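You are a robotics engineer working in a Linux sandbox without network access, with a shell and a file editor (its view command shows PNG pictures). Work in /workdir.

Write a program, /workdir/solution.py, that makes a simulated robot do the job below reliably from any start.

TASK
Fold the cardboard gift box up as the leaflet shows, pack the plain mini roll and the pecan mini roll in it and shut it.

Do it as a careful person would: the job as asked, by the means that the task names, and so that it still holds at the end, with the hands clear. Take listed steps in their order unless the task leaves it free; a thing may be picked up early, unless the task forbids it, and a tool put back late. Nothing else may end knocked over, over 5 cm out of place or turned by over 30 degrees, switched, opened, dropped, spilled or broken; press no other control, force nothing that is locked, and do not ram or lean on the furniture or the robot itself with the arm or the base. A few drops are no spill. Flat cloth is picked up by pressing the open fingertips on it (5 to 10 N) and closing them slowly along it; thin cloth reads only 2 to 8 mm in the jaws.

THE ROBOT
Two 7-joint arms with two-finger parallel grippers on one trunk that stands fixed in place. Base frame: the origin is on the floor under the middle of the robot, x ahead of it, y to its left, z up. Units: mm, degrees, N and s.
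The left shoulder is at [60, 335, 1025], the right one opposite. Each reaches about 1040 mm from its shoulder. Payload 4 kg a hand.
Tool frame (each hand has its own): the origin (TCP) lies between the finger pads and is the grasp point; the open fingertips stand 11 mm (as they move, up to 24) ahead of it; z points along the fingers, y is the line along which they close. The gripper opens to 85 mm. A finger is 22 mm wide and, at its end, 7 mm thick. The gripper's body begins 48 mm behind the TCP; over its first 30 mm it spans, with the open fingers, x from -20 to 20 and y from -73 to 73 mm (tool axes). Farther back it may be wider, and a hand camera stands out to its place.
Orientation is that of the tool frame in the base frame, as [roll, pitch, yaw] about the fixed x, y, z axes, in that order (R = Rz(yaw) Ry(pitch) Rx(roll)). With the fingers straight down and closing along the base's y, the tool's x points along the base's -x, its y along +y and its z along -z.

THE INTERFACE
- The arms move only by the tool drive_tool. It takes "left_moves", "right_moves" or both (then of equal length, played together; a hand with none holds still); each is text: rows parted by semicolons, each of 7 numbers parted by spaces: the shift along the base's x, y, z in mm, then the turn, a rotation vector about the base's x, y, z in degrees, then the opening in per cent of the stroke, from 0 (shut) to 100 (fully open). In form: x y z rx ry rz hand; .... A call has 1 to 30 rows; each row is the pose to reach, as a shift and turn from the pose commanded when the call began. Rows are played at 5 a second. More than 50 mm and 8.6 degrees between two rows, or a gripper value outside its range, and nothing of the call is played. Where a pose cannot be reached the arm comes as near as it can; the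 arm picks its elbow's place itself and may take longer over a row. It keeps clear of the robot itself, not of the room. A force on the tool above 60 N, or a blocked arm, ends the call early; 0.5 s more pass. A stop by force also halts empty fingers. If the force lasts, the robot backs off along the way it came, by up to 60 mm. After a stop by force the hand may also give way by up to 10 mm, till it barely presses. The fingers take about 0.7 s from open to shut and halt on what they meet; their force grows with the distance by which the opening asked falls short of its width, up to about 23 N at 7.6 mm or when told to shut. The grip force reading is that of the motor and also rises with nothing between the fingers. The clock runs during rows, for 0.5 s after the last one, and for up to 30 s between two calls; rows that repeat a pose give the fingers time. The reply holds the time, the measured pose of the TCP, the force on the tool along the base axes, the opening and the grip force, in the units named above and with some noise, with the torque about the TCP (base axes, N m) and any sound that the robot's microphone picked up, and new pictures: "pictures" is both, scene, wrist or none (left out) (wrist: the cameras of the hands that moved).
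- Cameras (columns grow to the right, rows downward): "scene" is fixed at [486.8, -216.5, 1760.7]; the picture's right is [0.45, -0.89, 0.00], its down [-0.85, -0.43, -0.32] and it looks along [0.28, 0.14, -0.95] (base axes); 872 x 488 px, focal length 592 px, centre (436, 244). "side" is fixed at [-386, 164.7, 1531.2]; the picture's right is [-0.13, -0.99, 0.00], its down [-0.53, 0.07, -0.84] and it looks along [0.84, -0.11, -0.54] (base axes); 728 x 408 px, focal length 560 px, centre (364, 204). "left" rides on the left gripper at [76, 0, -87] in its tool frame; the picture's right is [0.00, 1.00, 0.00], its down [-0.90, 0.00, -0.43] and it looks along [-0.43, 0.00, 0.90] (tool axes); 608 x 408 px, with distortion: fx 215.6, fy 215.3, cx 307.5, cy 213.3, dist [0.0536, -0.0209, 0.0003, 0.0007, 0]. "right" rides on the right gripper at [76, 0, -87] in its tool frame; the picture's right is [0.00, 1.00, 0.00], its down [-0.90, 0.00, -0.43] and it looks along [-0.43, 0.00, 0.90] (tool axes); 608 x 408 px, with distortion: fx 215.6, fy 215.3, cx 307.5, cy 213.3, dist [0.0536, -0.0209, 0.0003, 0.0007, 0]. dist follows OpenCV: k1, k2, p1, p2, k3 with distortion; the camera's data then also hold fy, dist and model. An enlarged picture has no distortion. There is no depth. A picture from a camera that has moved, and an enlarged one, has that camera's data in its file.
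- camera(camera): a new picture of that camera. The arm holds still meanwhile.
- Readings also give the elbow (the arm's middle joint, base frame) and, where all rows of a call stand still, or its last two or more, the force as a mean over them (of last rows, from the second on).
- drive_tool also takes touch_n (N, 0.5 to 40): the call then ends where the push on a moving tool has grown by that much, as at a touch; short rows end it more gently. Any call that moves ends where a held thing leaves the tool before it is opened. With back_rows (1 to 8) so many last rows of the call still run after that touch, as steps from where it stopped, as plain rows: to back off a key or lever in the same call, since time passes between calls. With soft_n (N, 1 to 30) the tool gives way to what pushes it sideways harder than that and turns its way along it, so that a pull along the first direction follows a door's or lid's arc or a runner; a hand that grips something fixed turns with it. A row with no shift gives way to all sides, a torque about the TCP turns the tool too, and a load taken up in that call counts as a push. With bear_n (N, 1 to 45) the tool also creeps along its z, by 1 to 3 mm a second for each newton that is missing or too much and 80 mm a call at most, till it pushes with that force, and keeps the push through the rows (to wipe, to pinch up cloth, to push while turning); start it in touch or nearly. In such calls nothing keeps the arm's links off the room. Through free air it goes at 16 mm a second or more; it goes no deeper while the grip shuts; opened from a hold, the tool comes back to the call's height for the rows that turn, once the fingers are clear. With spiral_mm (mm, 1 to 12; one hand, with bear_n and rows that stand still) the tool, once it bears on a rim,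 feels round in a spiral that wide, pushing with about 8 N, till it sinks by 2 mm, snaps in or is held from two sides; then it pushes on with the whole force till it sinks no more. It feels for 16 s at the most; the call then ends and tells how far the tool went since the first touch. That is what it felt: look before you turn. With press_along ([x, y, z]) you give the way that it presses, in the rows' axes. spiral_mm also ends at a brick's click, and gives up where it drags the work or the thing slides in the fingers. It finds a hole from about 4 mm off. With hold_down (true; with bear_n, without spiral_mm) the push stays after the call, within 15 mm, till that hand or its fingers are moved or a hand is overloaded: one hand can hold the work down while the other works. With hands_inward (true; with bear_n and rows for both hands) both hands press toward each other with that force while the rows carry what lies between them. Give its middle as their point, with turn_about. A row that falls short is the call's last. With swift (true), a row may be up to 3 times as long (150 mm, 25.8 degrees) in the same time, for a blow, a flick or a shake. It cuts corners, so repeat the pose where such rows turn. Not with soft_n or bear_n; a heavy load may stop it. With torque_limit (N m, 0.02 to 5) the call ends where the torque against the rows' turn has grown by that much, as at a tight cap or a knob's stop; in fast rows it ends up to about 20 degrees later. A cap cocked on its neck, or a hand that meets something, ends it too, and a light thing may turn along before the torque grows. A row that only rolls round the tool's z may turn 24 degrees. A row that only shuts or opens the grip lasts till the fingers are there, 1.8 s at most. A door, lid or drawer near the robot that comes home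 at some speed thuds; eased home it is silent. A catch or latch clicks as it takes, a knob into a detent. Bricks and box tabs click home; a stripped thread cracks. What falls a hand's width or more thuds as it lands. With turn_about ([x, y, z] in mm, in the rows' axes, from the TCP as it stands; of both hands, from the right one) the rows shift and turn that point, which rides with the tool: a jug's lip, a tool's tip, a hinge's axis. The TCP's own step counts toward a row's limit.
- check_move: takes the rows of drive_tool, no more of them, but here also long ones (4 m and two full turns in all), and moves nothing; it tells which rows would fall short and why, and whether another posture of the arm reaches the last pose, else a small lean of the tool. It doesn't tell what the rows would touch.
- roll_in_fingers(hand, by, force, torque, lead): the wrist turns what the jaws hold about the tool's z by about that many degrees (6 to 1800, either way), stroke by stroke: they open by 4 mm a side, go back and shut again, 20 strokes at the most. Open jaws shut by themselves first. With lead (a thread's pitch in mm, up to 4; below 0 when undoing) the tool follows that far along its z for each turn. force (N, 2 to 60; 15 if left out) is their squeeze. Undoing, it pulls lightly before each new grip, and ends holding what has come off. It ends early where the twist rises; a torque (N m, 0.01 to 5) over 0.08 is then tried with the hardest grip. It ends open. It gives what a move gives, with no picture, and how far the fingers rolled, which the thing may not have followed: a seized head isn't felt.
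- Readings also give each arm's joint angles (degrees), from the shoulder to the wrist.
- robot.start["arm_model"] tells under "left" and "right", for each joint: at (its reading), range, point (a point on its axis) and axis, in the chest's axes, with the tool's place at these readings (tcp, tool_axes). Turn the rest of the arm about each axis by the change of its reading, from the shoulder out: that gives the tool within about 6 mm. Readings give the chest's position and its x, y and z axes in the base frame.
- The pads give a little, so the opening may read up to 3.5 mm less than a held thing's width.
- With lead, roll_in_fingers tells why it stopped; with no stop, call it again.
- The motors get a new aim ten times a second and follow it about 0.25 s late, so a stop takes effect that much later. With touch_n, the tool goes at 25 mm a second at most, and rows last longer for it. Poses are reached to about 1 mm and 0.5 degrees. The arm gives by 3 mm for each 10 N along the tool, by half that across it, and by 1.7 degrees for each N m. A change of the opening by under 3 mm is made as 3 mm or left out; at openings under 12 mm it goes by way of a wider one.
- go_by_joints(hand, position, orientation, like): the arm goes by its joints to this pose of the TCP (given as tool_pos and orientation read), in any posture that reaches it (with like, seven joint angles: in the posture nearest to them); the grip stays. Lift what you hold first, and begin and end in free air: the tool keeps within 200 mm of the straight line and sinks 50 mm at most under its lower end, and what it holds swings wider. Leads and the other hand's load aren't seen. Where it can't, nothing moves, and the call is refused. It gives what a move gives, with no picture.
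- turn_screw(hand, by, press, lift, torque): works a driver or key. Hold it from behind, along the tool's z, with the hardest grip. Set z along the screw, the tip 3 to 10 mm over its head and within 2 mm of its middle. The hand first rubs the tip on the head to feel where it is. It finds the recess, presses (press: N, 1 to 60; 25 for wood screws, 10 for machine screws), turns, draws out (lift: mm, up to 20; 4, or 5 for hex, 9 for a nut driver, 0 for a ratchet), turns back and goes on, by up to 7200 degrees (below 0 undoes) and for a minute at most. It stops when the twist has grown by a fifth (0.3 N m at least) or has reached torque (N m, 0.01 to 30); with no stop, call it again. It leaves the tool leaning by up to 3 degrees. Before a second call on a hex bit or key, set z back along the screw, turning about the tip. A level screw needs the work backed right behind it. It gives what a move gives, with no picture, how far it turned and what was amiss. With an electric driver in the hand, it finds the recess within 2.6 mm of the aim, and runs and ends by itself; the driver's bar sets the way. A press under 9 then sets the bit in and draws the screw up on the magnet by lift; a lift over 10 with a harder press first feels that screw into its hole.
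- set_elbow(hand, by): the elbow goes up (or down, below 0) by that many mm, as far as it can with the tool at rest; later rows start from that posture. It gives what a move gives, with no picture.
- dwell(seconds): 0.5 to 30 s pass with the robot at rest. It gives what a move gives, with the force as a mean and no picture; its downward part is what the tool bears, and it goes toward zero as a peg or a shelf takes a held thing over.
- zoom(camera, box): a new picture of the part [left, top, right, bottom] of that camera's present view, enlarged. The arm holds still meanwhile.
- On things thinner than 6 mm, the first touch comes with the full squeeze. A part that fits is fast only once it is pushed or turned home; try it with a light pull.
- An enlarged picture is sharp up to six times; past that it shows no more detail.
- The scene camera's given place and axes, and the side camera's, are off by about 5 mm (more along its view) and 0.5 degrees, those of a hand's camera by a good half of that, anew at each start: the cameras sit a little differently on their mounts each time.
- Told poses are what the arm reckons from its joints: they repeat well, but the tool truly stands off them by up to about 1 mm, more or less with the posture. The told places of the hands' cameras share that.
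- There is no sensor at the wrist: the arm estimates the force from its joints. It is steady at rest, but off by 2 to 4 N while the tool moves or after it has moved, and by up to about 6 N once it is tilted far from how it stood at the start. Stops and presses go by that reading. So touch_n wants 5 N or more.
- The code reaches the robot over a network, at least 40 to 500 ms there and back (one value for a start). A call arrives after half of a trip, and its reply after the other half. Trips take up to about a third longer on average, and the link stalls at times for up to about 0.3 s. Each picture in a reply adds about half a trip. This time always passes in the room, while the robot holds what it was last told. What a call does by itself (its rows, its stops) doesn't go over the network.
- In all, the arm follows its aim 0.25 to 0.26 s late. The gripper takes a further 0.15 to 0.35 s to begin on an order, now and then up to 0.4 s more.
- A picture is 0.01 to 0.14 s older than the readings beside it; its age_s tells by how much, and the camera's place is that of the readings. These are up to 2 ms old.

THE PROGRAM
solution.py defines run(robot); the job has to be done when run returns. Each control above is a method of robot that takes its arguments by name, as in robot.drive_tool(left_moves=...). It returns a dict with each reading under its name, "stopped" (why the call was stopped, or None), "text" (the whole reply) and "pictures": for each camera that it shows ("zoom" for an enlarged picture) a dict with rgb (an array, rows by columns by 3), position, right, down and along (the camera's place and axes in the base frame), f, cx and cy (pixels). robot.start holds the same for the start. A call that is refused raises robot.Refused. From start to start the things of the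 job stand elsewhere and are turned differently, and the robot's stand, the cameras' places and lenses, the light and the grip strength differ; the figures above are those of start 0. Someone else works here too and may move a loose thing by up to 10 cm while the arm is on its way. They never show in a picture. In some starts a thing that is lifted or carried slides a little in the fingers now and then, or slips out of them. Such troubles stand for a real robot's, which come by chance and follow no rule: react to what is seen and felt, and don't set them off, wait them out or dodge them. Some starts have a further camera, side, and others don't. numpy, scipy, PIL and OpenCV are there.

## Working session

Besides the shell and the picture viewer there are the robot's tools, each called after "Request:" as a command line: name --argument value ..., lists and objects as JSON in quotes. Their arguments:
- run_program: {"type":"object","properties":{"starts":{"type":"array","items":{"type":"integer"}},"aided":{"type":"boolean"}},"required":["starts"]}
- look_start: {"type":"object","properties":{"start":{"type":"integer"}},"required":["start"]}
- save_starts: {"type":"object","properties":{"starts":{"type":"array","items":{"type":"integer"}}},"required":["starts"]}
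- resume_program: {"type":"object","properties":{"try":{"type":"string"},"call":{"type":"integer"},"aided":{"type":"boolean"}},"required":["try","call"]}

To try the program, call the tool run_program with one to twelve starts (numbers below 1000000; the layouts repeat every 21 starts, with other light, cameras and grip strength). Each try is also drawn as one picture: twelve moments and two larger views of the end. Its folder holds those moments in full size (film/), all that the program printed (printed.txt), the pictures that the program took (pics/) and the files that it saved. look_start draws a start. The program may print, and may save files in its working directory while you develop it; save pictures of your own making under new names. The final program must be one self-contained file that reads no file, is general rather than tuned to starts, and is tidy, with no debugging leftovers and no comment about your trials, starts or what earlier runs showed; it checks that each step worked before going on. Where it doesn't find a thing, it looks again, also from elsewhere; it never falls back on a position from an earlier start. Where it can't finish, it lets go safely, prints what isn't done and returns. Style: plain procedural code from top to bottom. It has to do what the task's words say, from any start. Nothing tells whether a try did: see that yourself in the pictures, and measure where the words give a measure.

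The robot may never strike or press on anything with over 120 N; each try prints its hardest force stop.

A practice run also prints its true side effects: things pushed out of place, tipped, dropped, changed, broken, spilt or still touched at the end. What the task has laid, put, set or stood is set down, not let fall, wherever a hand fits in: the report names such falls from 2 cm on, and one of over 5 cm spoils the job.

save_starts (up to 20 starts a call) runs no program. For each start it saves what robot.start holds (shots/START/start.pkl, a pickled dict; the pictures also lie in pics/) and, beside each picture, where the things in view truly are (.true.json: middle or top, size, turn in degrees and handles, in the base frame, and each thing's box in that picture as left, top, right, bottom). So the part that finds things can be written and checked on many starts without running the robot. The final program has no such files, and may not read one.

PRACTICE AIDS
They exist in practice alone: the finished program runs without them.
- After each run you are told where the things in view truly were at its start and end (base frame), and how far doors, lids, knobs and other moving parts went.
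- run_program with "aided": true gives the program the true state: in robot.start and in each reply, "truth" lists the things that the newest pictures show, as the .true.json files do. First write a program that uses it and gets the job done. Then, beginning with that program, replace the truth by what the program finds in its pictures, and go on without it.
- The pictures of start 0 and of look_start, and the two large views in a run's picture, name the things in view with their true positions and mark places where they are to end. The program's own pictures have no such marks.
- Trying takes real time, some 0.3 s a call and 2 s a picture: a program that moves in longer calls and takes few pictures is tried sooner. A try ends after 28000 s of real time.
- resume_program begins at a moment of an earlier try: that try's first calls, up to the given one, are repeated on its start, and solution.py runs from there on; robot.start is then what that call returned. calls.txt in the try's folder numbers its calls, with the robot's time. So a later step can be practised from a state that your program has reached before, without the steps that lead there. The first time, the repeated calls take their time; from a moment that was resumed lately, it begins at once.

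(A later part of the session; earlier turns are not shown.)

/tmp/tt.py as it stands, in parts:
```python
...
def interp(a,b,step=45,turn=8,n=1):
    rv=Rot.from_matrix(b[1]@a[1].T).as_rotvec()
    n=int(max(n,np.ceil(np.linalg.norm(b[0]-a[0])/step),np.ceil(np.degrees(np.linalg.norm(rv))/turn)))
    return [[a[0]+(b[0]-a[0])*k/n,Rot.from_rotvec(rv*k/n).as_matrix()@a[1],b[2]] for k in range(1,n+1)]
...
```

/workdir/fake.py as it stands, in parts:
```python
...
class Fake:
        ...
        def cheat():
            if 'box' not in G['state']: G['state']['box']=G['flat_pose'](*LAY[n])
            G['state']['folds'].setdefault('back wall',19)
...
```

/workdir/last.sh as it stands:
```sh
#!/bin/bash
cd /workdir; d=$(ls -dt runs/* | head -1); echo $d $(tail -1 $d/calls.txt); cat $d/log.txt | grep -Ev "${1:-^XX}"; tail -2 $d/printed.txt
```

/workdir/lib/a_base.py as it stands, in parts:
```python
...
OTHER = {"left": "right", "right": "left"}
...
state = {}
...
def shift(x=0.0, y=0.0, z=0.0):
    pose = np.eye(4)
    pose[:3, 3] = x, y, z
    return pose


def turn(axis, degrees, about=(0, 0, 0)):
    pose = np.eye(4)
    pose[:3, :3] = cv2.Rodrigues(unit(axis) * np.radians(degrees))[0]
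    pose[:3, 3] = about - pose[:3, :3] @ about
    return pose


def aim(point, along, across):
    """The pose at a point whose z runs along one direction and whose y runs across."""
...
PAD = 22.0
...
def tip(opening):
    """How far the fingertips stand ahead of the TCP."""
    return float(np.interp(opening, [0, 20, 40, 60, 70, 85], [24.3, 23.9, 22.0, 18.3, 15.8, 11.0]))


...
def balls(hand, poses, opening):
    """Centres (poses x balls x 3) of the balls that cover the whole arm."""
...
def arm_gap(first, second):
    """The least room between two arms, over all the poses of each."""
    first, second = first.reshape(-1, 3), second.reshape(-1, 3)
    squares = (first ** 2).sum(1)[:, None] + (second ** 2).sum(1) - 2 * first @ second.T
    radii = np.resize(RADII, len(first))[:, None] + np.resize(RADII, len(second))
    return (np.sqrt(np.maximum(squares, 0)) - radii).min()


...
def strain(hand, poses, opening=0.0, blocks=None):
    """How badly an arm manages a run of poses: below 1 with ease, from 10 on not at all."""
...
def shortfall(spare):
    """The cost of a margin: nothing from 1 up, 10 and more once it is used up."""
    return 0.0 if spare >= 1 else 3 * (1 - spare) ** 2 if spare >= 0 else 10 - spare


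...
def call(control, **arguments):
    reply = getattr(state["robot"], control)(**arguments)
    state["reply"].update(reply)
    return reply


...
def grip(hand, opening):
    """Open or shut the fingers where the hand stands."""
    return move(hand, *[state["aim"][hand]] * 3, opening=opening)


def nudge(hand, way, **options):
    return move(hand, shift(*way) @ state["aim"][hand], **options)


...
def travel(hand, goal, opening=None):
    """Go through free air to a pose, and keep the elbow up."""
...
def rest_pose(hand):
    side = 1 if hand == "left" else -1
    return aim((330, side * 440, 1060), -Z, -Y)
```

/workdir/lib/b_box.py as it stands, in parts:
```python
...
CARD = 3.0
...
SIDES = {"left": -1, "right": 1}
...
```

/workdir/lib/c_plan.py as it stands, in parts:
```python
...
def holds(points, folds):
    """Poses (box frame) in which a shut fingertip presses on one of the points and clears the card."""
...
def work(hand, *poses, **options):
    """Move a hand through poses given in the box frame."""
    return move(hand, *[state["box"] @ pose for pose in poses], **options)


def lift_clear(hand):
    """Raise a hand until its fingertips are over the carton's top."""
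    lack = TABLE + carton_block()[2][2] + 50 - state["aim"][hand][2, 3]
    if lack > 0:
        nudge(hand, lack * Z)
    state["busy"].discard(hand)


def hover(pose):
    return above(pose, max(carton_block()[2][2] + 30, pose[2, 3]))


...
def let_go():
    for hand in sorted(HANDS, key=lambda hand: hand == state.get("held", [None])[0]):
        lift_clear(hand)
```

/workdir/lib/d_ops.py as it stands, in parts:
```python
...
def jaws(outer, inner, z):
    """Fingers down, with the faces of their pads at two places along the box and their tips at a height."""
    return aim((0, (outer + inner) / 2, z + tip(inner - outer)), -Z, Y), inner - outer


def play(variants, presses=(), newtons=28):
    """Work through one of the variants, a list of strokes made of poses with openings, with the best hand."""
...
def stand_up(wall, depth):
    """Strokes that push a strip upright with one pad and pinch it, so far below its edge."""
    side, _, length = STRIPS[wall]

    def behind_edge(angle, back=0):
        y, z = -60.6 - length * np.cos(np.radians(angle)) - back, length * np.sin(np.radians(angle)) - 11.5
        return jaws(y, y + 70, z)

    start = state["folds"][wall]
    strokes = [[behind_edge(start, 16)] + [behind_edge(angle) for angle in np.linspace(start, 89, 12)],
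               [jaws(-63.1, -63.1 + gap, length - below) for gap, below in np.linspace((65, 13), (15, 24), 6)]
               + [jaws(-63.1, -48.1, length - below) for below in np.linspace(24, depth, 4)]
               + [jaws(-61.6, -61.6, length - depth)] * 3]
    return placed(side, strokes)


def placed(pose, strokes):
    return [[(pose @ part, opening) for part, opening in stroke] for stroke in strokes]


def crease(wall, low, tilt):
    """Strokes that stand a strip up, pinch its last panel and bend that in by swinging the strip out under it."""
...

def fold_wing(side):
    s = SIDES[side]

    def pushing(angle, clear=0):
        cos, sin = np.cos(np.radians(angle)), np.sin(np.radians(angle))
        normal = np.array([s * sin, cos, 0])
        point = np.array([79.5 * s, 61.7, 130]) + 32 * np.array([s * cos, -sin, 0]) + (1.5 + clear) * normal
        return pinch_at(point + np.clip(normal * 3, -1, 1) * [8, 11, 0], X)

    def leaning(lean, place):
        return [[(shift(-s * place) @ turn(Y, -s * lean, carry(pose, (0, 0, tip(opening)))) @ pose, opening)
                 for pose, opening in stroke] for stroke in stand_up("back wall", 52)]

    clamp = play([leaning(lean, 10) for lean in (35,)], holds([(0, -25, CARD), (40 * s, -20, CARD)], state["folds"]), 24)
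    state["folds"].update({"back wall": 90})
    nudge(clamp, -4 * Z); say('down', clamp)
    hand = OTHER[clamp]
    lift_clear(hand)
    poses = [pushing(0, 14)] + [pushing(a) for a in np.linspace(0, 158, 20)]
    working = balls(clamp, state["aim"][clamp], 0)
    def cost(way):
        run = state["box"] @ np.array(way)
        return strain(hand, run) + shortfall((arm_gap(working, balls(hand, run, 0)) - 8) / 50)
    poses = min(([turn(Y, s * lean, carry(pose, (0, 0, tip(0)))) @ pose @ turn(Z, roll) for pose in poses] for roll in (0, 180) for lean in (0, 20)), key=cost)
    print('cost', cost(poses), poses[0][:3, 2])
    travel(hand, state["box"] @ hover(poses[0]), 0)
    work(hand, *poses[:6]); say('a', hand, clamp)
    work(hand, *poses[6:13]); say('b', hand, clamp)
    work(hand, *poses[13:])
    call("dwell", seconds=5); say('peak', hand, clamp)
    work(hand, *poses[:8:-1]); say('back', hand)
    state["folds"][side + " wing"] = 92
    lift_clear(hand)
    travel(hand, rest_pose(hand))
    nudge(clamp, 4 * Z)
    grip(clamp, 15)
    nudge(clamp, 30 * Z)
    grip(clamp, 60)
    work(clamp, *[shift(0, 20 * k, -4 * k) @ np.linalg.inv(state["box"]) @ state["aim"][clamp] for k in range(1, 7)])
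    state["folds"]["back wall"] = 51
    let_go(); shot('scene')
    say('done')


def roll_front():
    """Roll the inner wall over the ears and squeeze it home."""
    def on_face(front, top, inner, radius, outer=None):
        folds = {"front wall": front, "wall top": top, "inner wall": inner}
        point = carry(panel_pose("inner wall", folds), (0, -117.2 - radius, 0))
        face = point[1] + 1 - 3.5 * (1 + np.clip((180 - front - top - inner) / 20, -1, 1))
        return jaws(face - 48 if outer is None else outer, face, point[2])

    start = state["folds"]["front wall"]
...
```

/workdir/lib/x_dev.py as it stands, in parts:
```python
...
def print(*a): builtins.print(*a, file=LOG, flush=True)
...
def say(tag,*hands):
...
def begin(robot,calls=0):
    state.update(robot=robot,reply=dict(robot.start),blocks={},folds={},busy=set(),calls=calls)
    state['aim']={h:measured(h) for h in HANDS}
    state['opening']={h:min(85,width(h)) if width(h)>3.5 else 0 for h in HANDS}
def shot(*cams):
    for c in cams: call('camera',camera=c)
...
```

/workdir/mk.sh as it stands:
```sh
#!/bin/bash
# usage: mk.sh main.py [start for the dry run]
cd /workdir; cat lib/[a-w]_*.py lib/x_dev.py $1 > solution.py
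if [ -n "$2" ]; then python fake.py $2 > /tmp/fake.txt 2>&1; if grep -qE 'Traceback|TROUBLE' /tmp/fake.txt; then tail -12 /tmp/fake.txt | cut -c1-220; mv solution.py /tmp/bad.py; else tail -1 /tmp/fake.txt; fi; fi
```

Request:
resume_program --try "048_start9" --call 134 --aided true

```text
start 9: the program crashed; ended at 385 s after 38 calls; force stops 0; side effects: none; picture: runs/052_start9/film.png
truly, at the start (base frame, mm): cardboard gift box middle [453.0, -201.0, 741.0], turned -28.0 degrees; plain mini roll middle [692.0, -737.0, 767.0], turned 148.0 degrees; cardboard gift box inside top [453.0, -199.0, 743.0], turned -28.0 degrees; pecan mini roll middle [557.0, -652.0, 767.0], turned 148.0 degrees; cardboard gift box left back ear middle [397.0, -74.0, 741.0], turned to 0.0 degrees (shut 90.0, open 0.0); cardboard gift box left lid wing middle [446.0, -5.0, 741.0], turned to 0.0 degrees (shut 90.0, open 0.0); cardboard gift box left side middle [356.0, -150.0, 741.0], turned to 0.0 degrees (shut 90.0, open 0.0); cardboard gift box back wall middle [493.0, -124.0, 741.0], turned to -0.0 degrees (shut 90.0, open 0.0); cardboard gift box lid middle [531.0, -53.0, 741.0], turned to -0.0 degrees (shut 90.0, open 0.0); cardboard gift box lid flap middle [566.0, 15.0, 741.0], turned to 0.0 degrees (shut 90.0, open 0.0); cardboard gift box inner wall middle [387.0, -326.0, 741.0], turned to -0.0 degrees (shut 90.0, open 0.0); cardboard gift box left front ear middle [316.0, -227.0, 741.0], turned to -0.0 degrees (shut 90.0, open 0.0); cardboard gift box wall top middle [399.0, -302.0, 741.0], turned to -0.0 degrees (shut 90.0, open 0.0); cardboard gift box right lid wing middle [618.0, -95.0, 741.0], turned to 0.0 degrees (shut 90.0, open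 0.0); cardboard gift box front wall middle [412.0, -277.0, 741.0], turned to -0.0 degrees (shut 90.0, open 0.0); cardboard gift box right back ear middle [588.0, -175.0, 741.0], turned to 0.0 degrees (shut 90.0, open 0.0)
truly, at the end (base frame, mm): cardboard gift box middle [451.0, -214.0, 741.0], turned -31.0 degrees; plain mini roll middle [692.0, -737.0, 767.0], turned 148.0 degrees; cardboard gift box inside top [452.0, -212.0, 743.0], turned -31.0 degrees; pecan mini roll middle [557.0, -652.0, 767.0], turned 148.0 degrees; cardboard gift box lid flap middle [569.0, -14.0, 802.0], turned to 17.9 degrees (shut 90.0, open 0.0); cardboard gift box lid middle [534.0, -74.0, 772.0], turned to 3.7 degrees (shut 90.0, open 0.0); cardboard gift box right lid wing middle [619.0, -121.0, 773.0], turned to 0.3 degrees (shut 90.0, open 0.0); cardboard gift box left lid wing middle [451.0, -22.0, 772.0], turned to -1.4 degrees (shut 90.0, open 0.0); cardboard gift box right back ear middle [530.0, -191.0, 766.0], turned to 86.9 degrees (shut 90.0, open 0.0); cardboard gift box back wall middle [494.0, -140.0, 748.0], turned to 14.8 degrees (shut 90.0, open 0.0); cardboard gift box left back ear middle [432.0, -133.0, 767.0], turned to 86.2 degrees (shut 90.0, open 0.0); cardboard gift box right side middle [523.0, -257.0, 766.0], turned to 89.8 degrees (shut 90.0, open 0.0); cardboard gift box left side middle [378.0, -171.0, 766.0], turned to 88.7 degrees (shut 90.0, open 0.0); cardboard gift box wall top middle [421.0, -264.0, 791.0], turned to 83.6 degrees (shut 90.0, open 0.0); cardboard gift box inner wall middle [423.0, -261.0, 767.0], turned to 95.5 degrees (shut 90.0, open 0.0); cardboard gift box right front ear middle [468.0, -292.0, 766.0], turned to 89.6 degrees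 (shut 90.0, open 0.0)
truly, parts that move: cardboard gift box left back ear turns from 90 (shut) to 0 (open) degrees: 0 at the start, 0 to 86.8 on the way, 86.2 at the end; cardboard gift box left lid wing turns from 90 (shut) to 0 (open) degrees: 0 at the start, -1.4 to 0.3 on the way, -1.4 at the end; cardboard gift box left side turns from 90 (shut) to 0 (open) degrees: 0 at the start, 0 to 89.7 on the way, 88.7 at the end; cardboard gift box back wall turns from 90 (shut) to 0 (open) degrees: -0 at the start, -0 to 45.1 on the way, 14.8 at the end; cardboard gift box lid turns from 90 (shut) to 0 (open) degrees: -0 at the start, -0.2 to 5.3 on the way, 3.7 at the end; cardboard gift box lid flap turns from 90 (shut) to 0 (open) degrees: 0 at the start, 0 to 17.9 on the way, 17.9 at the end; cardboard gift box inner wall turns from 90 (shut) to 0 (open) degrees: -0 at the start, -0 to 95.5 on the way, 95.5 at the end; cardboard gift box left front ear turns from 90 (shut) to 0 (open) degrees: -0 at the start, -0 to -0 on the way, -0 at the end
Traceback (most recent call last):
  File "solution.py", line 782, in run
    fold_wing('right'); cheat()
    ~~~~~~~~~^^^^^^^^^
  File "solution.py", line 630, in fold_wing
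    clamp = play([leaning(lean, 10) for lean in (35,)], holds([(0, -25, CARD), (40 * s, -20, CARD)], state["folds"]), 24)
  File "solution.py", line 572, in play
    hand, (k, roll) = prepare(ways, [opening for stroke in variants[0] for _, opening in stroke], presses, newtons)
                      ~~~~~~~^^^^^^^^^^^^^^^^^^^^^^^^^^^^^^^^^^^^^^^^^^^^^^^^^^^^^^^^^^^^^^^^^^^^^^^^^^^^^^^^^^^^^^
  File "solution.py", line 445, in prepare
    raise Trouble("out of reach")
<run_path>.Trouble: out of reach
```

```bash
cd /workdir && ./last.sh
```

```text
runs/052_start9 172 384.8 s camera
PLAN cost 0.0 left (1, 180) None
pinch #139 | l[-30. -58.  46.] e[-0.  -0.   0.1] F[ 0.9 -1.1  0.8] w9.6 | box[-0.  1.  2.] y0 t0 WT=86 IW=94 FW=90 LS=90 LBE=87 RS=90 RBE=87
half #140 | l[-30. -32.  89.] e[-0.4 -0.1  1.2] F[0.7 0.  2. ] w9.6 | box[-0.  7. 27.] y0 t20 BW=15 LID=5
peak #142 | l[-30.  21. 122.] e[-0.   0.6  0.8] F[1.  1.  3.7] w9.6 | box[-1. 26. 50.] y0 t48 BW=45 LID=3
down #144 | l[-30. -58.  47.] e[-0.  -0.   0.5] F[ 0.9 -0.2  0.2] w30.4 | box[-0.  1.  1.] y0 t0 WT=84 IW=96 BW=18 LID=-0
done #145 | box[ 0. -0.  1.] y0 t0
PLAN cost 2.7 right (0, 0) [[0.2, -0.4, -0.9], [-41.3, -17.7, 29.5]]
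s0 #154 | r[ 19.  30. 206.] e[0.4 1.2 0.3] F[-2.  -0.7 -1.3] w70.1 | box[ 0. -5.  1.] y-2 t0 BW=14 LID=4 LW=-1 FL=18
s1 #155 | r[ 24.  63. 172.] e[0.2 1.1 0.3] F[-0.8 -1.7 -0.5] w0.0 | box[-0. -4.  1.] y-2 t0
down #156 | r[ 24.  63. 168.] e[-0.   1.4 -0.4] F[-1.6 -1.2 -0.7] w0.0 | box[-0. -4.  1.] y-2 t0
cost 0.06203237249031586 [ 0.3  0.  -0.9]
a #159 | l[-124.   56.  153.] e[-0.4 -0.2  0.6] F[-0.5  1.1  1.8] w0.0 | r[ 25.  63. 168.] e[ 0.8  1.3 -0.2] F[-1.3 -1.5 -1. ] w0.0 | box[-1. -3.  1.] y-2 t0
b #160 | l[-97.  29. 154.] e[-0.1  0.2  1.2] F[-0.6  0.8  1.8] w0.0 | r[ 25.  63. 168.] e[ 0.8  1.3 -0.2] F[-1.4 -1.4 -0.9] w0.0 | box[-1. -3.  1.] y-2 t0
peak #162 | l[-67.  38. 154.] e[-0.5  0.5  0.8] F[-1.6  0.2  0.9] w0.0 | r[ 25.  63. 168.] e[ 0.8  1.3 -0.2] F[-1.4 -1.4 -1. ] w0.0 | box[-1. -3.  1.] y-2 t0
back #163 | l[-110.   45.  153.] e[-0.   0.6  0.5] F[-1.1 -0.3  1.1] w0.0 | box[-1. -3.  1.] y-2 t0
done #172 | box[-1. -3.  1.] y-2 t0
PLAN cost 10.8 right (0, 0) [[0.4, 0.2, -0.9], [37.7, -21.3, 29.5]]
left (0, 0) 22.5 reach 515 [  92.   37.    6. -169.] [112. 164.  29. -55.] ((0.1), 47, 12, 0, 17, 0.0, [-0.2, 0.4, -0.9], (-0.5)) ((0.1), 48, 12, 0, 17, 0.0, [-0.4, -0.2, -0.9], (-0.5))
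left (0, 180) 20.9 reach 515 [92. 37.  6. 11.] [112. 164.  29. 125.] ((0.1), 47, 12, 1, 17, 0.0, [-0.2, 0.4, -0.9], (-0.5)) ((0.1), 48, 12, 1, 17, 0.0, [-0.4, -0.2, -0.9], (-0.5))
right (0, 0) 0.0 reach 547 [ 85. -53.  45. 112.] [119. -47.  50. 119.] ((10.8), -33, 22, 12, 20, 0.0, [0.4, 0.2, -0.9], (0.5)) ((11.5), -49, 22, 12, 19, (0.3), [0.5, -0.0, -0.9], (-0.5))
right (0, 180) 0.0 reach 547 [ 85. -53.  45. -68.] [119. -47.  50. -61.] ((10.8), -33, 22, 12, 20, 0.0, [0.4, 0.2, -0.9], (0.5)) ((11.2), -51, 5, 12, 21, 0.0, [-0.0, -0.7, -0.7], (0.7))
    raise Trouble("out of reach")
<run_path>.Trouble: out of reach
```

View /workdir/runs/052_start9/film.png

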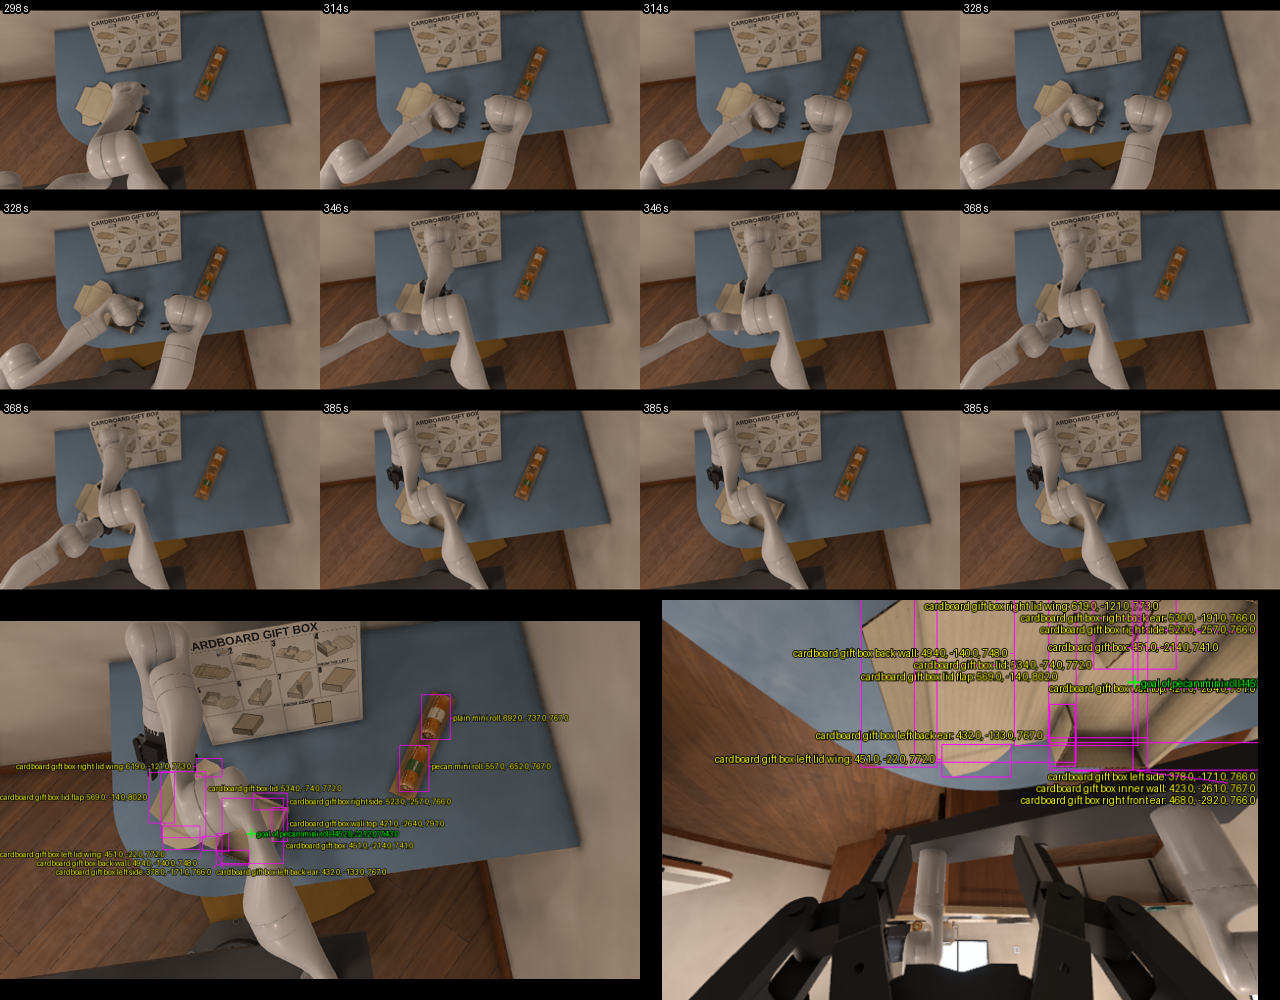

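```bash
cd /workdir && python - <<'EOF'
import re
s=open('lib/d_ops.py').read()
old=s[s.index("    def behind_edge(angle, back=0):"):s.index("    return placed(side, strokes)\n")]
new='''    def behind_edge(angle, back=0):
        y, z = -60.6 - back - length * np.cos(np.radians(angle)), length * np.sin(np.radians(angle))
        pose, opening = jaws(y, y + 70, z - 15)
        return turn(X, np.interp(angle, (20, 60), (30, 0)), np.array([0, y, z])) @ pose, opening

    start = state["folds"][wall]
    strokes = [[behind_edge(start, 22)] + [behind_edge(angle) for angle in np.linspace(start, 89, 12)],
               [jaws(-63.1, -63.1 + gap, length - below) for gap, below in np.linspace((65, 16), (15, 24), 6)]
               + [jaws(-63.1, -48.1, length - below) for below in np.linspace(24, depth, 4)]
               + [jaws(-61.6, -61.6, length - depth)] * 3]
'''
s=s.replace(old,new)
old=s[s.index("def fold_wing(side):"):s.index("def roll_front():")]
new='''def fold_wing(side):
    s = SIDES[side]

    def pushing(angle, lean, clear=0):
        cos, sin = np.cos(np.radians(angle)), np.sin(np.radians(angle))
        normal = np.array([s * sin, cos, 0])
        pose = turn(Y, s * lean) @ aim((0, 0, 0), -Z, Y)
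        clear += 1.5 + abs(normal @ pose[:3, :2]) @ (PAD / 2, 7)
        point = np.array([79.5 * s, 61.7, 124]) + 27 * np.array([s * cos, -sin, 0]) + clear * normal
        return shift(*point) @ pose @ shift(z=-tip(0))

    clamp = play([stand_up("back wall", 60)], holds([(0, -25, CARD), (40 * s, -20, CARD)], state["folds"]), 24)
    state["folds"].update({"back wall": 90})
    nudge(clamp, -4 * Z); say('down', clamp)
    hand = OTHER[clamp]
    lift_clear(hand)
    working = balls(clamp, state["aim"][clamp], 0)
    def cost(way):
        run = state["box"] @ np.array(way)
        return strain(hand, run) + shortfall((arm_gap(working, balls(hand, run, 0)) - 8) / 50)
    poses = min(([pose @ turn(Z, roll) for pose in [pushing(0, lean, 14)] + [pushing(a, lean) for a in np.linspace(0, 158, 20)]]
                 for roll in (0, 180) for lean in (35, 45)), key=cost)
    print('cost', cost(poses), poses[0][:3, 2], poses[0][:3, 0])
    travel(hand, state["box"] @ hover(poses[0]), 0)
    work(hand, *poses[:6]); say('a', hand, clamp)
    work(hand, *poses[6:13]); say('b', hand, clamp)
    work(hand, *poses[13:])
    call("dwell", seconds=5); say('peak', hand, clamp)
    work(hand, *poses[:8:-1]); say('back', hand)
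    state["folds"][side + " wing"] = 92
    lift_clear(hand)
    travel(hand, rest_pose(hand))
    nudge(clamp, 4 * Z)
    work(clamp, *[turn(X, -a, np.array([0, 61.7, 1.5])) @ np.linalg.inv(state["box"]) @ state["aim"][clamp] for a in (7, 14, 21, 28, 35)])
    grip(clamp, 40); say('open', clamp)
    nudge(clamp, -80 * state["aim"][clamp][:3, 2])
    state["folds"]["back wall"] = 51
    let_go(); shot('scene')
    say('done')


'''
s=s.replace(old,new)
open('lib/d_ops.py','w').write(s)
EOF
cat > src/e25.py <<'EOF'
def run(robot):
    begin(robot,145); state['folds']={'left side':89,'right side':90,'left front ear':90,'right front ear':90,'left back ear':86,'right back ear':86,'front wall':90,'wall top':86,'inner wall':94}; shot('scene'); cheat(); say('start')
    fold_wing('left'); cheat()
    fold_wing('right'); cheat()
    play([crease('back wall',22,35)],holds([(0,-25,CARD)],state['folds']),24)
    let_go(); shot('scene'); say('done')
EOF
./mk.sh src/e25.py 9; cut -c1-200 /tmp/fake.txt
```

```text
start 9 calls 59 sim 155 cpu 0.5
PLAN cost 1.1 left (0, 0) [[-0.2, 0.4, -0.9], [-38.7, -22.3, 29.5]]
cost 1.7608941572816381 [ 0.7  0.  -0.7] [-0.7  0.  -0.7]
PLAN cost 0.5 left (0, 0) [[-0.4, 0.3, -0.9], [42.3, -21.3, 29.5]]
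cost 11.97641488083373 [-0.6  0.  -0.8] [ 0.8  0.  -0.6]
PLAN cost 2.2 right (0, 0) [[0.5, -0.0, -0.9], [-2.6, -25.0, 29.5]]
start 9 calls 59 sim 155 cpu 0.5
```

View /workdir/my/map.png

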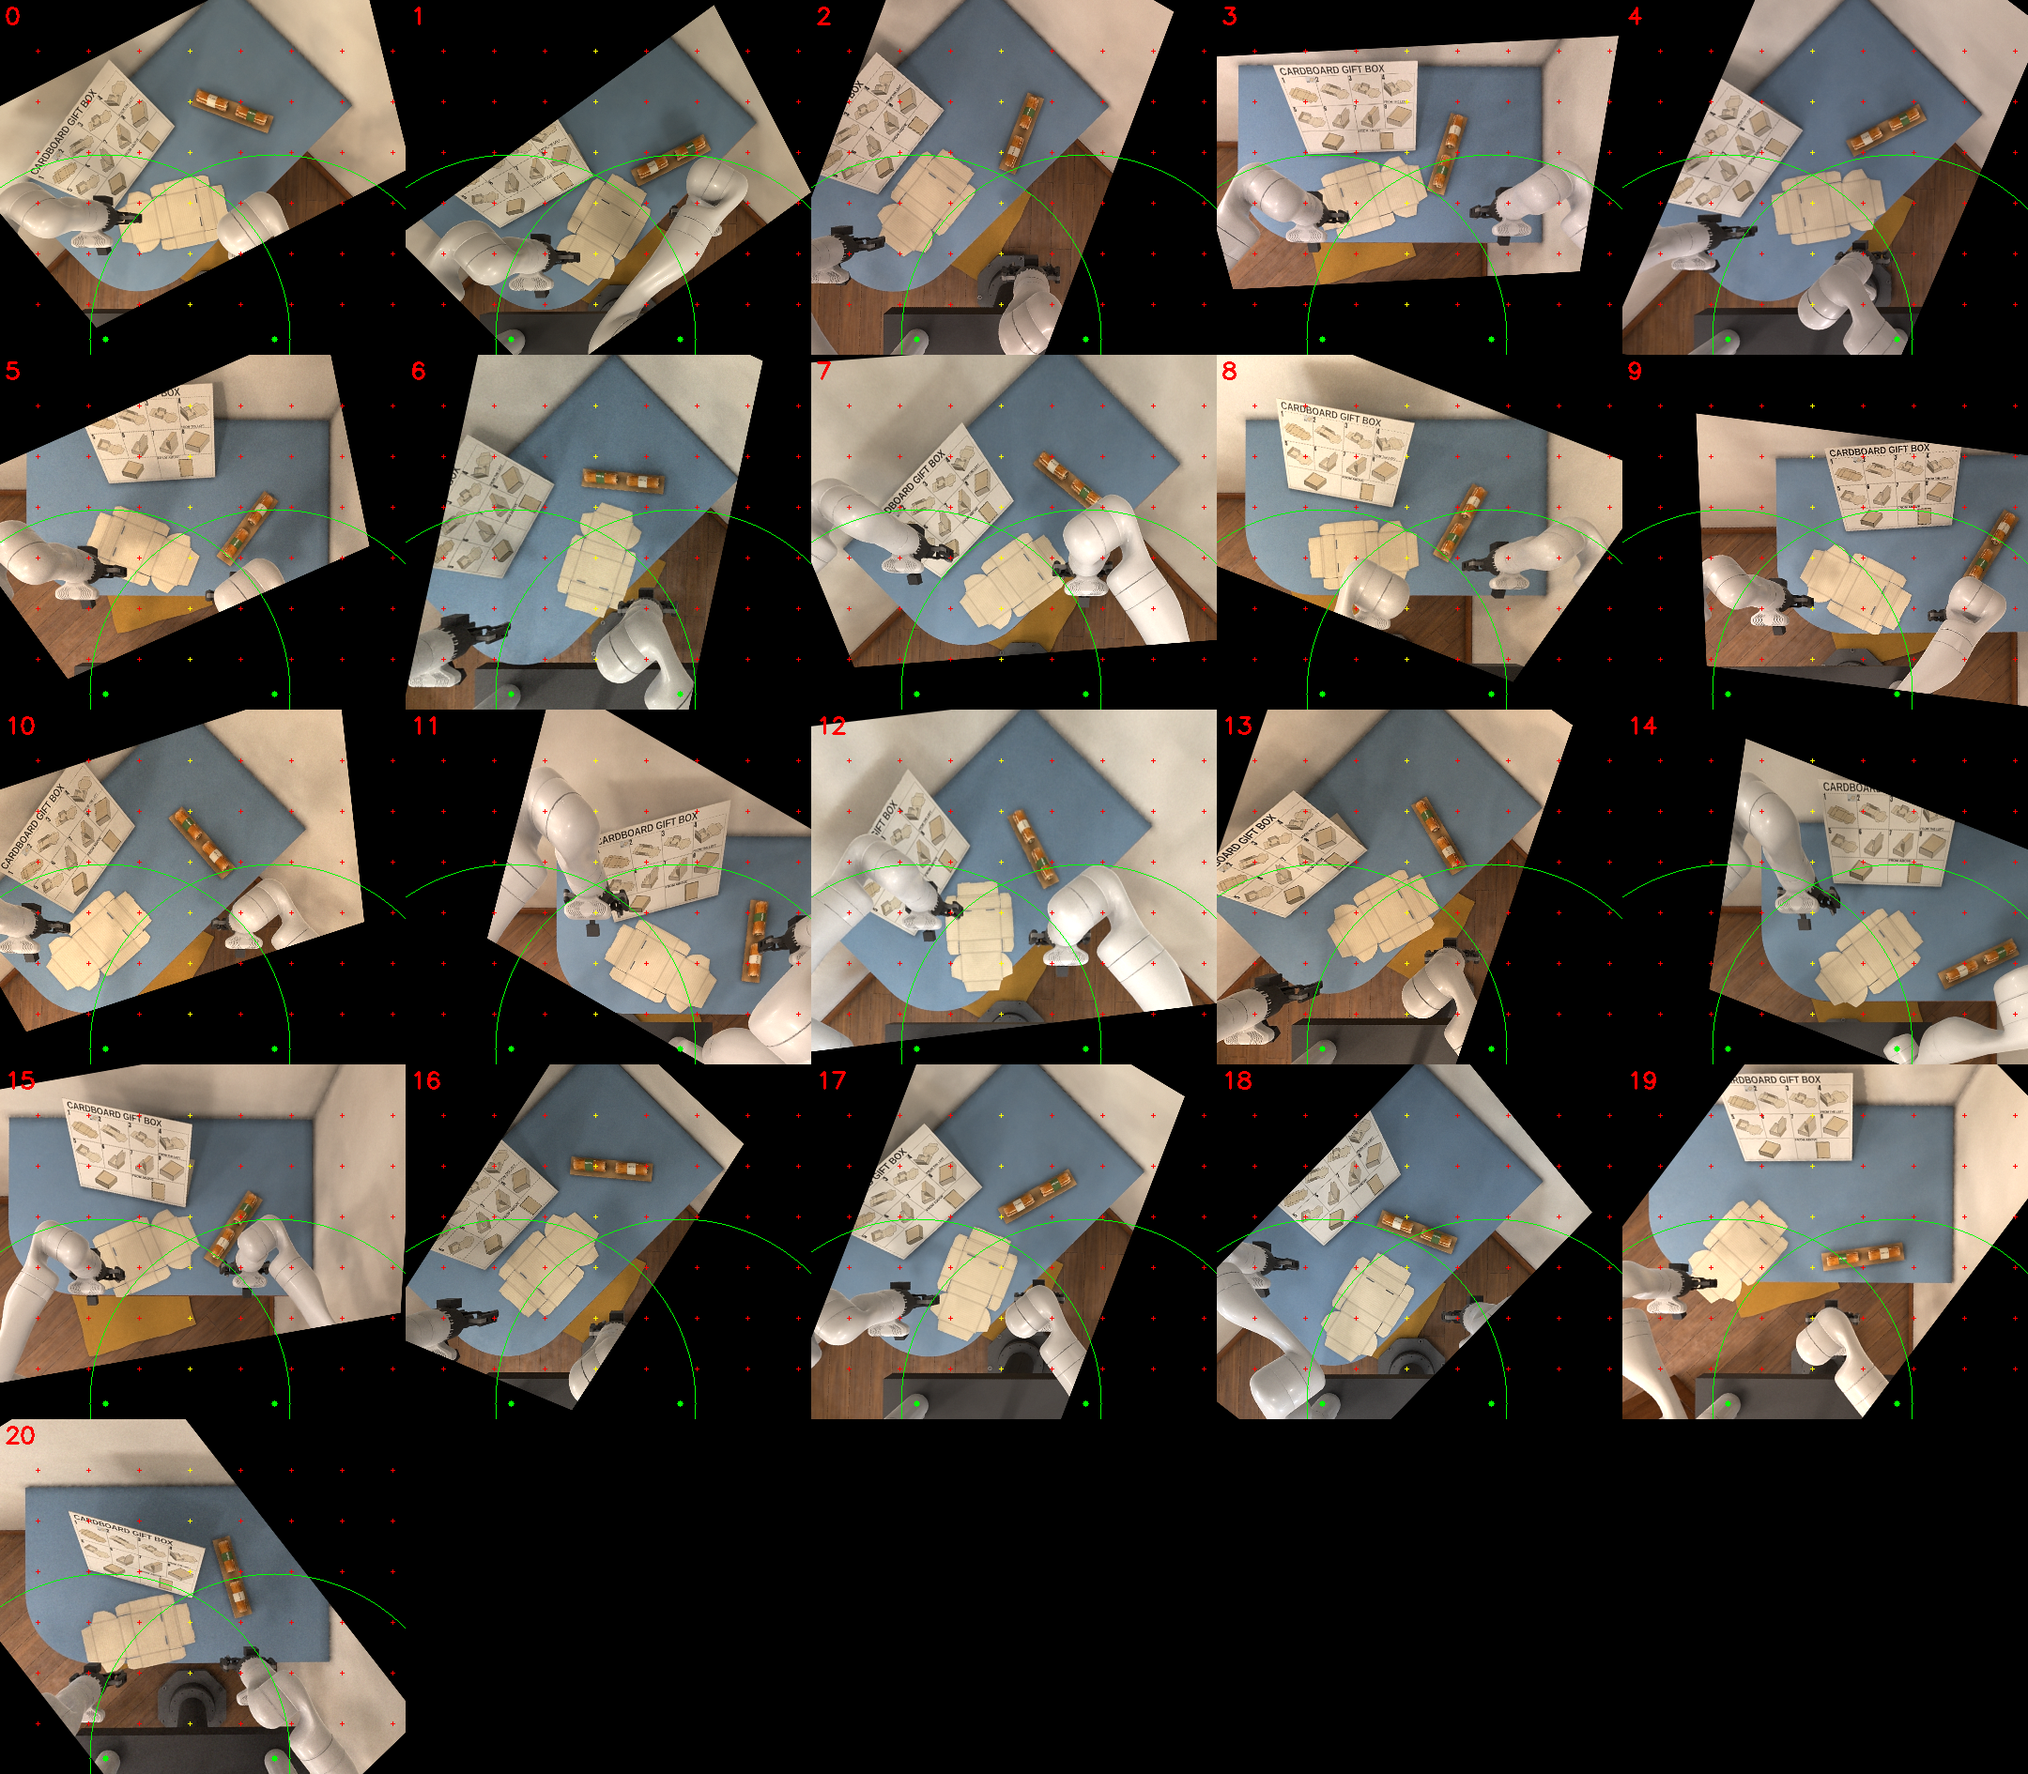

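```bash
cd /workdir && sed -i "/fold_wing('right')/d" src/e25.py && ./mk.sh src/e25.py 9
```

```text
start 9 calls 37 sim 101 cpu 0.3
```

Request:
resume_program --try "052_start9" --call 145 --aided true

```text
start 9: the program crashed; ended at 364 s after 14 calls; force stops 0; side effects: gift box lid is still touched; gift box flap is still touched; picture: runs/053_start9/film.png
truly, at the start (base frame, mm): cardboard gift box middle [453.0, -201.0, 741.0], turned -28.0 degrees; plain mini roll middle [692.0, -737.0, 767.0], turned 148.0 degrees; cardboard gift box inside top [453.0, -199.0, 743.0], turned -28.0 degrees; pecan mini roll middle [557.0, -652.0, 767.0], turned 148.0 degrees; cardboard gift box left back ear middle [397.0, -74.0, 741.0], turned to 0.0 degrees (shut 90.0, open 0.0); cardboard gift box left lid wing middle [446.0, -5.0, 741.0], turned to 0.0 degrees (shut 90.0, open 0.0); cardboard gift box left side middle [356.0, -150.0, 741.0], turned to 0.0 degrees (shut 90.0, open 0.0); cardboard gift box back wall middle [493.0, -124.0, 741.0], turned to -0.0 degrees (shut 90.0, open 0.0); cardboard gift box lid middle [531.0, -53.0, 741.0], turned to -0.0 degrees (shut 90.0, open 0.0); cardboard gift box lid flap middle [566.0, 15.0, 741.0], turned to 0.0 degrees (shut 90.0, open 0.0); cardboard gift box inner wall middle [387.0, -326.0, 741.0], turned to -0.0 degrees (shut 90.0, open 0.0); cardboard gift box left front ear middle [316.0, -227.0, 741.0], turned to -0.0 degrees (shut 90.0, open 0.0); cardboard gift box wall top middle [399.0, -302.0, 741.0], turned to -0.0 degrees (shut 90.0, open 0.0); cardboard gift box right lid wing middle [618.0, -95.0, 741.0], turned to 0.0 degrees (shut 90.0, open 0.0); cardboard gift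 box front wall middle [412.0, -277.0, 741.0], turned to -0.0 degrees (shut 90.0, open 0.0); cardboard gift box right back ear middle [588.0, -175.0, 741.0], turned to 0.0 degrees (shut 90.0, open 0.0)
truly, at the end (base frame, mm): cardboard gift box middle [450.0, -220.0, 741.0], turned -28.0 degrees; plain mini roll middle [692.0, -737.0, 767.0], turned 148.0 degrees; cardboard gift box inside top [450.0, -218.0, 743.0], turned -28.0 degrees; pecan mini roll middle [557.0, -652.0, 767.0], turned 148.0 degrees; cardboard gift box lid flap middle [483.0, -157.0, 923.0], turned to 0.1 degrees (shut 90.0, open 0.0); cardboard gift box lid middle [482.0, -158.0, 846.0], turned to 9.2 degrees (shut 90.0, open 0.0); cardboard gift box left lid wing middle [396.0, -112.0, 849.0], turned to 0.3 degrees (shut 90.0, open 0.0); cardboard gift box right lid wing middle [568.0, -204.0, 849.0], turned to 0.3 degrees (shut 90.0, open 0.0); cardboard gift box back wall middle [480.0, -162.0, 766.0], turned to 80.4 degrees (shut 90.0, open 0.0); cardboard gift box left back ear middle [427.0, -141.0, 766.0], turned to 89.0 degrees (shut 90.0, open 0.0); cardboard gift box right back ear middle [527.0, -194.0, 766.0], turned to 89.0 degrees (shut 90.0, open 0.0); cardboard gift box wall top middle [422.0, -271.0, 791.0], turned to 87.1 degrees (shut 90.0, open 0.0); cardboard gift box left side middle [375.0, -180.0, 766.0], turned to 89.7 degrees (shut 90.0, open 0.0); cardboard gift box right side middle [524.0, -259.0, 766.0], turned to 89.8 degrees (shut 90.0, open 0.0); cardboard gift box inner wall middle [424.0, -268.0, 767.0], turned to 92.0 degrees (shut 90.0, open 0.0); cardboard gift box front wall middle [420.0, -274.0, 766.0], turned to 89.4 degrees (shut 90.0, open 0.0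)
truly, parts that move: cardboard gift box left back ear turns from 90 (shut) to 0 (open) degrees: 0 at the start, 0 to 89.1 on the way, 89 at the end; cardboard gift box left lid wing turns from 90 (shut) to 0 (open) degrees: 0 at the start, 0 to 0.3 on the way, 0.3 at the end; cardboard gift box left side turns from 90 (shut) to 0 (open) degrees: 0 at the start, 0 to 89.7 on the way, 89.7 at the end; cardboard gift box back wall turns from 90 (shut) to 0 (open) degrees: -0 at the start, -0 to 83.1 on the way, 80.4 at the end; cardboard gift box lid turns from 90 (shut) to 0 (open) degrees: -0 at the start, -1.1 to 10.8 on the way, 9.2 at the end; cardboard gift box lid flap turns from 90 (shut) to 0 (open) degrees: 0 at the start, 0 to 2.6 on the way, 0.1 at the end; cardboard gift box inner wall turns from 90 (shut) to 0 (open) degrees: -0 at the start, -0 to 95.5 on the way, 92 at the end; cardboard gift box left front ear turns from 90 (shut) to 0 (open) degrees: -0 at the start, -0 to -0 on the way, -0 at the end
Traceback (most recent call last):
  File "solution.py", line 778, in run
    fold_wing('left'); cheat()
    ~~~~~~~~~^^^^^^^^
  File "solution.py", line 641, in fold_wing
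    travel(hand, state["box"] @ hover(poses[0]), 0)
    ~~~~~~^^^^^^^^^^^^^^^^^^^^^^^^^^^^^^^^^^^^^^^^^
  File "solution.py", line 291, in travel
    move(hand, *poses[first:first + 15], opening=opening)
    ~~~~^^^^^^^^^^^^^^^^^^^^^^^^^^^^^^^^^^^^^^^^^^^^^^^^^
  File "solution.py", line 228, in move
    return drive({hand: poses}, None if opening is None else {hand: opening}, **options)
  File "solution.py", line 221, in drive
    raise Trouble("a move ended early: %s" % (reply["stopped"] or "out of reach"))
<run_path>.Trouble: a move ended early: out of reach
```

```bash
cd /workdir && ./last.sh
```

```text
runs/053_start9 159 364.1 s drive_tool
start #146 | box[ 0. -0.  1.] y0 t0 WT=84 IW=96 FW=89 LS=90 LBE=86 RS=90 RBE=86 BW=18
PLAN cost 1.1 left (0, 0) [[-0.2, 0.4, -0.9], [-38.7, -22.3, 29.5]]
s0 #153 | l[ -0.  29. 204.] e[-0.4  0.2 -0.7] F[1.1 0.8 1.1] w70.7 | box[-0. -4.  2.] y1 t0 FL=3 IW=93 WT=86 LBE=89 BW=79 LID=11 RBE=89
s1 #154 | l[ -1.  62. 168.] e[-0.7  0.5 -0.6] F[0.4 2.4 1. ] w3.2 | box[ 0. -5.  2.] y0 t0 FL=0 LID=7 BW=83
down #155 | l[ -1.  62. 168.] e[-0.7  0.7  3.2] F[-0.4  4.3  4.4] w3.2 | box[ 0. -5.  1.] y0 t0
cost 1.8551805724131756 [ 0.7  0.  -0.7] [-0.7  0.  -0.7]
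    right hand out of reach, approached as far as the arm can: row 10 (row 10: the arm would meet the other arm; short by 40.0 mm and 0.0 degrees)
    MEET [(26, 22, 12), (29, 22, 11), (34, 23, 12), (39, 23, 11)] [-4, 62]
    raise Trouble("a move ended early: %s" % (reply["stopped"] or "out of reach"))
<run_path>.Trouble: a move ended early: out of reach
```

```bash
cd /workdir && ls shots/0/pics shots/9/pics && python - <<'EOF'
import json,glob
for n in (0,9):
    for f in sorted(glob.glob(f'shots/{n}/pics/*scene*.true.json')):
        for t in json.load(open(f)) if isinstance(json.load(open(f)),list) else json.load(open(f)).get('things',[]):
            if 'gift box' not in t['name']: print(n,t)
print(open(glob.glob('shots/9/pics/*left.json')[0]).read())
EOF
```

```text
shots/0/pics:
000_left.json
000_left.png
000_left.true.json
000_right.json
000_right.png
000_right.true.json
000_scene.json
000_scene.png
000_scene.true.json
000_side.json
000_side.png
000_side.true.json

shots/9/pics:
000_left.json
000_left.png
000_left.true.json
000_right.json
000_right.png
000_right.true.json
000_scene.json
000_scene.png
000_scene.true.json
000_side.json
000_side.png
000_side.true.json
0 {'name': 'plain mini roll', 'centre': [990.0, -88.0, 767.0], 'size': [125.0, 42.0, 38.0], 'yaw': -110.0, 'tilt': 0, 'foot_top_z': [748.0, 786.0], 'box': [469, 128, 529, 184]}
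0 {'name': 'pecan mini roll', 'centre': [934.0, -237.0, 767.0], 'size': [125.0, 42.0, 38.0], 'yaw': -110.0, 'tilt': 0, 'foot_top_z': [748.0, 786.0], 'box': [529, 185, 593, 244]}
0 {'name': 'leaflet', 'centre': [790.0, 267.0, 873.0], 'size': [420.0, 193.0, 265.0], 'yaw': -37.0, 'tilt': 0, 'foot_top_z': [740.0, 1005.0], 'box': [90, 12, 405, 256]}
9 {'name': 'plain mini roll', 'centre': [692.0, -737.0, 767.0], 'size': [125.0, 42.0, 38.0], 'yaw': 148.0, 'tilt': 0, 'foot_top_z': [748.0, 786.0], 'box': [574, 100, 613, 161]}
9 {'name': 'pecan mini roll', 'centre': [557.0, -652.0, 767.0], 'size': [125.0, 42.0, 38.0], 'yaw': 148.0, 'tilt': 0, 'foot_top_z': [748.0, 786.0], 'box': [544, 169, 584, 229]}
{"position": [299.5, -21.2, 1097.6], "right": [-0.0003, 1.0, -0.0], "down": [0.9032, 0.0002, 0.4293], "along": [0.4293, 0.0001, -0.9032], "f": 215.6, "cx": 307.5, "cy": 213.3, "fy": 215.3, "dist": [0.0536, -0.0209, 0.0003, 0.0007, 0], "model": "radial", "age_s": 0.043}
```

```bash
cd /workdir && python - <<'EOF'
import cv2,numpy as np
ims=[cv2.imread(f'shots/{n}/pics/000_scene.png') for n in (1,11,13,20)]
print([i.shape for i in ims])
ims=[cv2.resize(i,(800,448)) for i in ims]
cv2.imwrite('my/v1.png',np.vstack([np.hstack(ims[:2]),np.hstack(ims[2:])]))
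import json,glob
for n in range(21):
    out=[]
    for f in sorted(glob.glob(f'shots/{n}/pics/*.true.json')):
        d=json.load(open(f)); d=d if isinstance(d,list) else d['things']
        out+=[(t['centre'][:2],t['yaw']) for t in d if t['name']=='leaflet']
    s=json.load(open(f'shots/{n}/pics/000_scene.json'))
    print(n,out[:1],[round(x) for x in s['position']],round(s['f']),[g.split('_')[-1][:-4] for g in glob.glob(f'shots/{n}/pics/*.png') if 'side' in g])
EOF
```

```text
[(488, 872, 3), (488, 872, 3), (488, 872, 3), (488, 872, 3)]
0 [([790.0, 267.0], -37.0)] [487, -216, 1761] 592 ['side']
1 [] [356, -252, 1795] 667 ['side']
2 [] [655, -105, 1788] 495 ['side']
3 [] [386, 9, 1744] 592 ['side']
4 [([773.0, 233.0], -36.0)] [630, -438, 1749] 502 ['side']
5 [] [422, -94, 1760] 638 ['side']
6 [] [620, -298, 1740] 486 ['side']
7 [([737.0, 170.0], -43.0)] [320, -221, 1757] 490 ['side']
8 [] [394, 216, 1776] 603 ['side']
9 [] [255, -368, 1863] 594 ['side']
10 [] [406, 1, 1832] 633 ['side']
11 [] [178, -195, 1730] 564 ['side']
12 [([742.0, 316.0], -32.0)] [301, -84, 1741] 451 ['side']
13 [] [624, -303, 1744] 499 ['side']
14 [] [110, -282, 1776] 586 ['side']
15 [] [250, -32, 2074] 670 ['side']
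16 [([809.0, 365.0], -43.0)] [601, -184, 1763] 670 ['side']
17 [] [601, -211, 1802] 529 ['side']
18 [([910.0, 258.0], -48.0)] [471, -4, 1774] 568 ['side']
19 [] [548, -133, 1847] 460 ['side']
20 [] [702, -7, 1786] 464 ['side']
```

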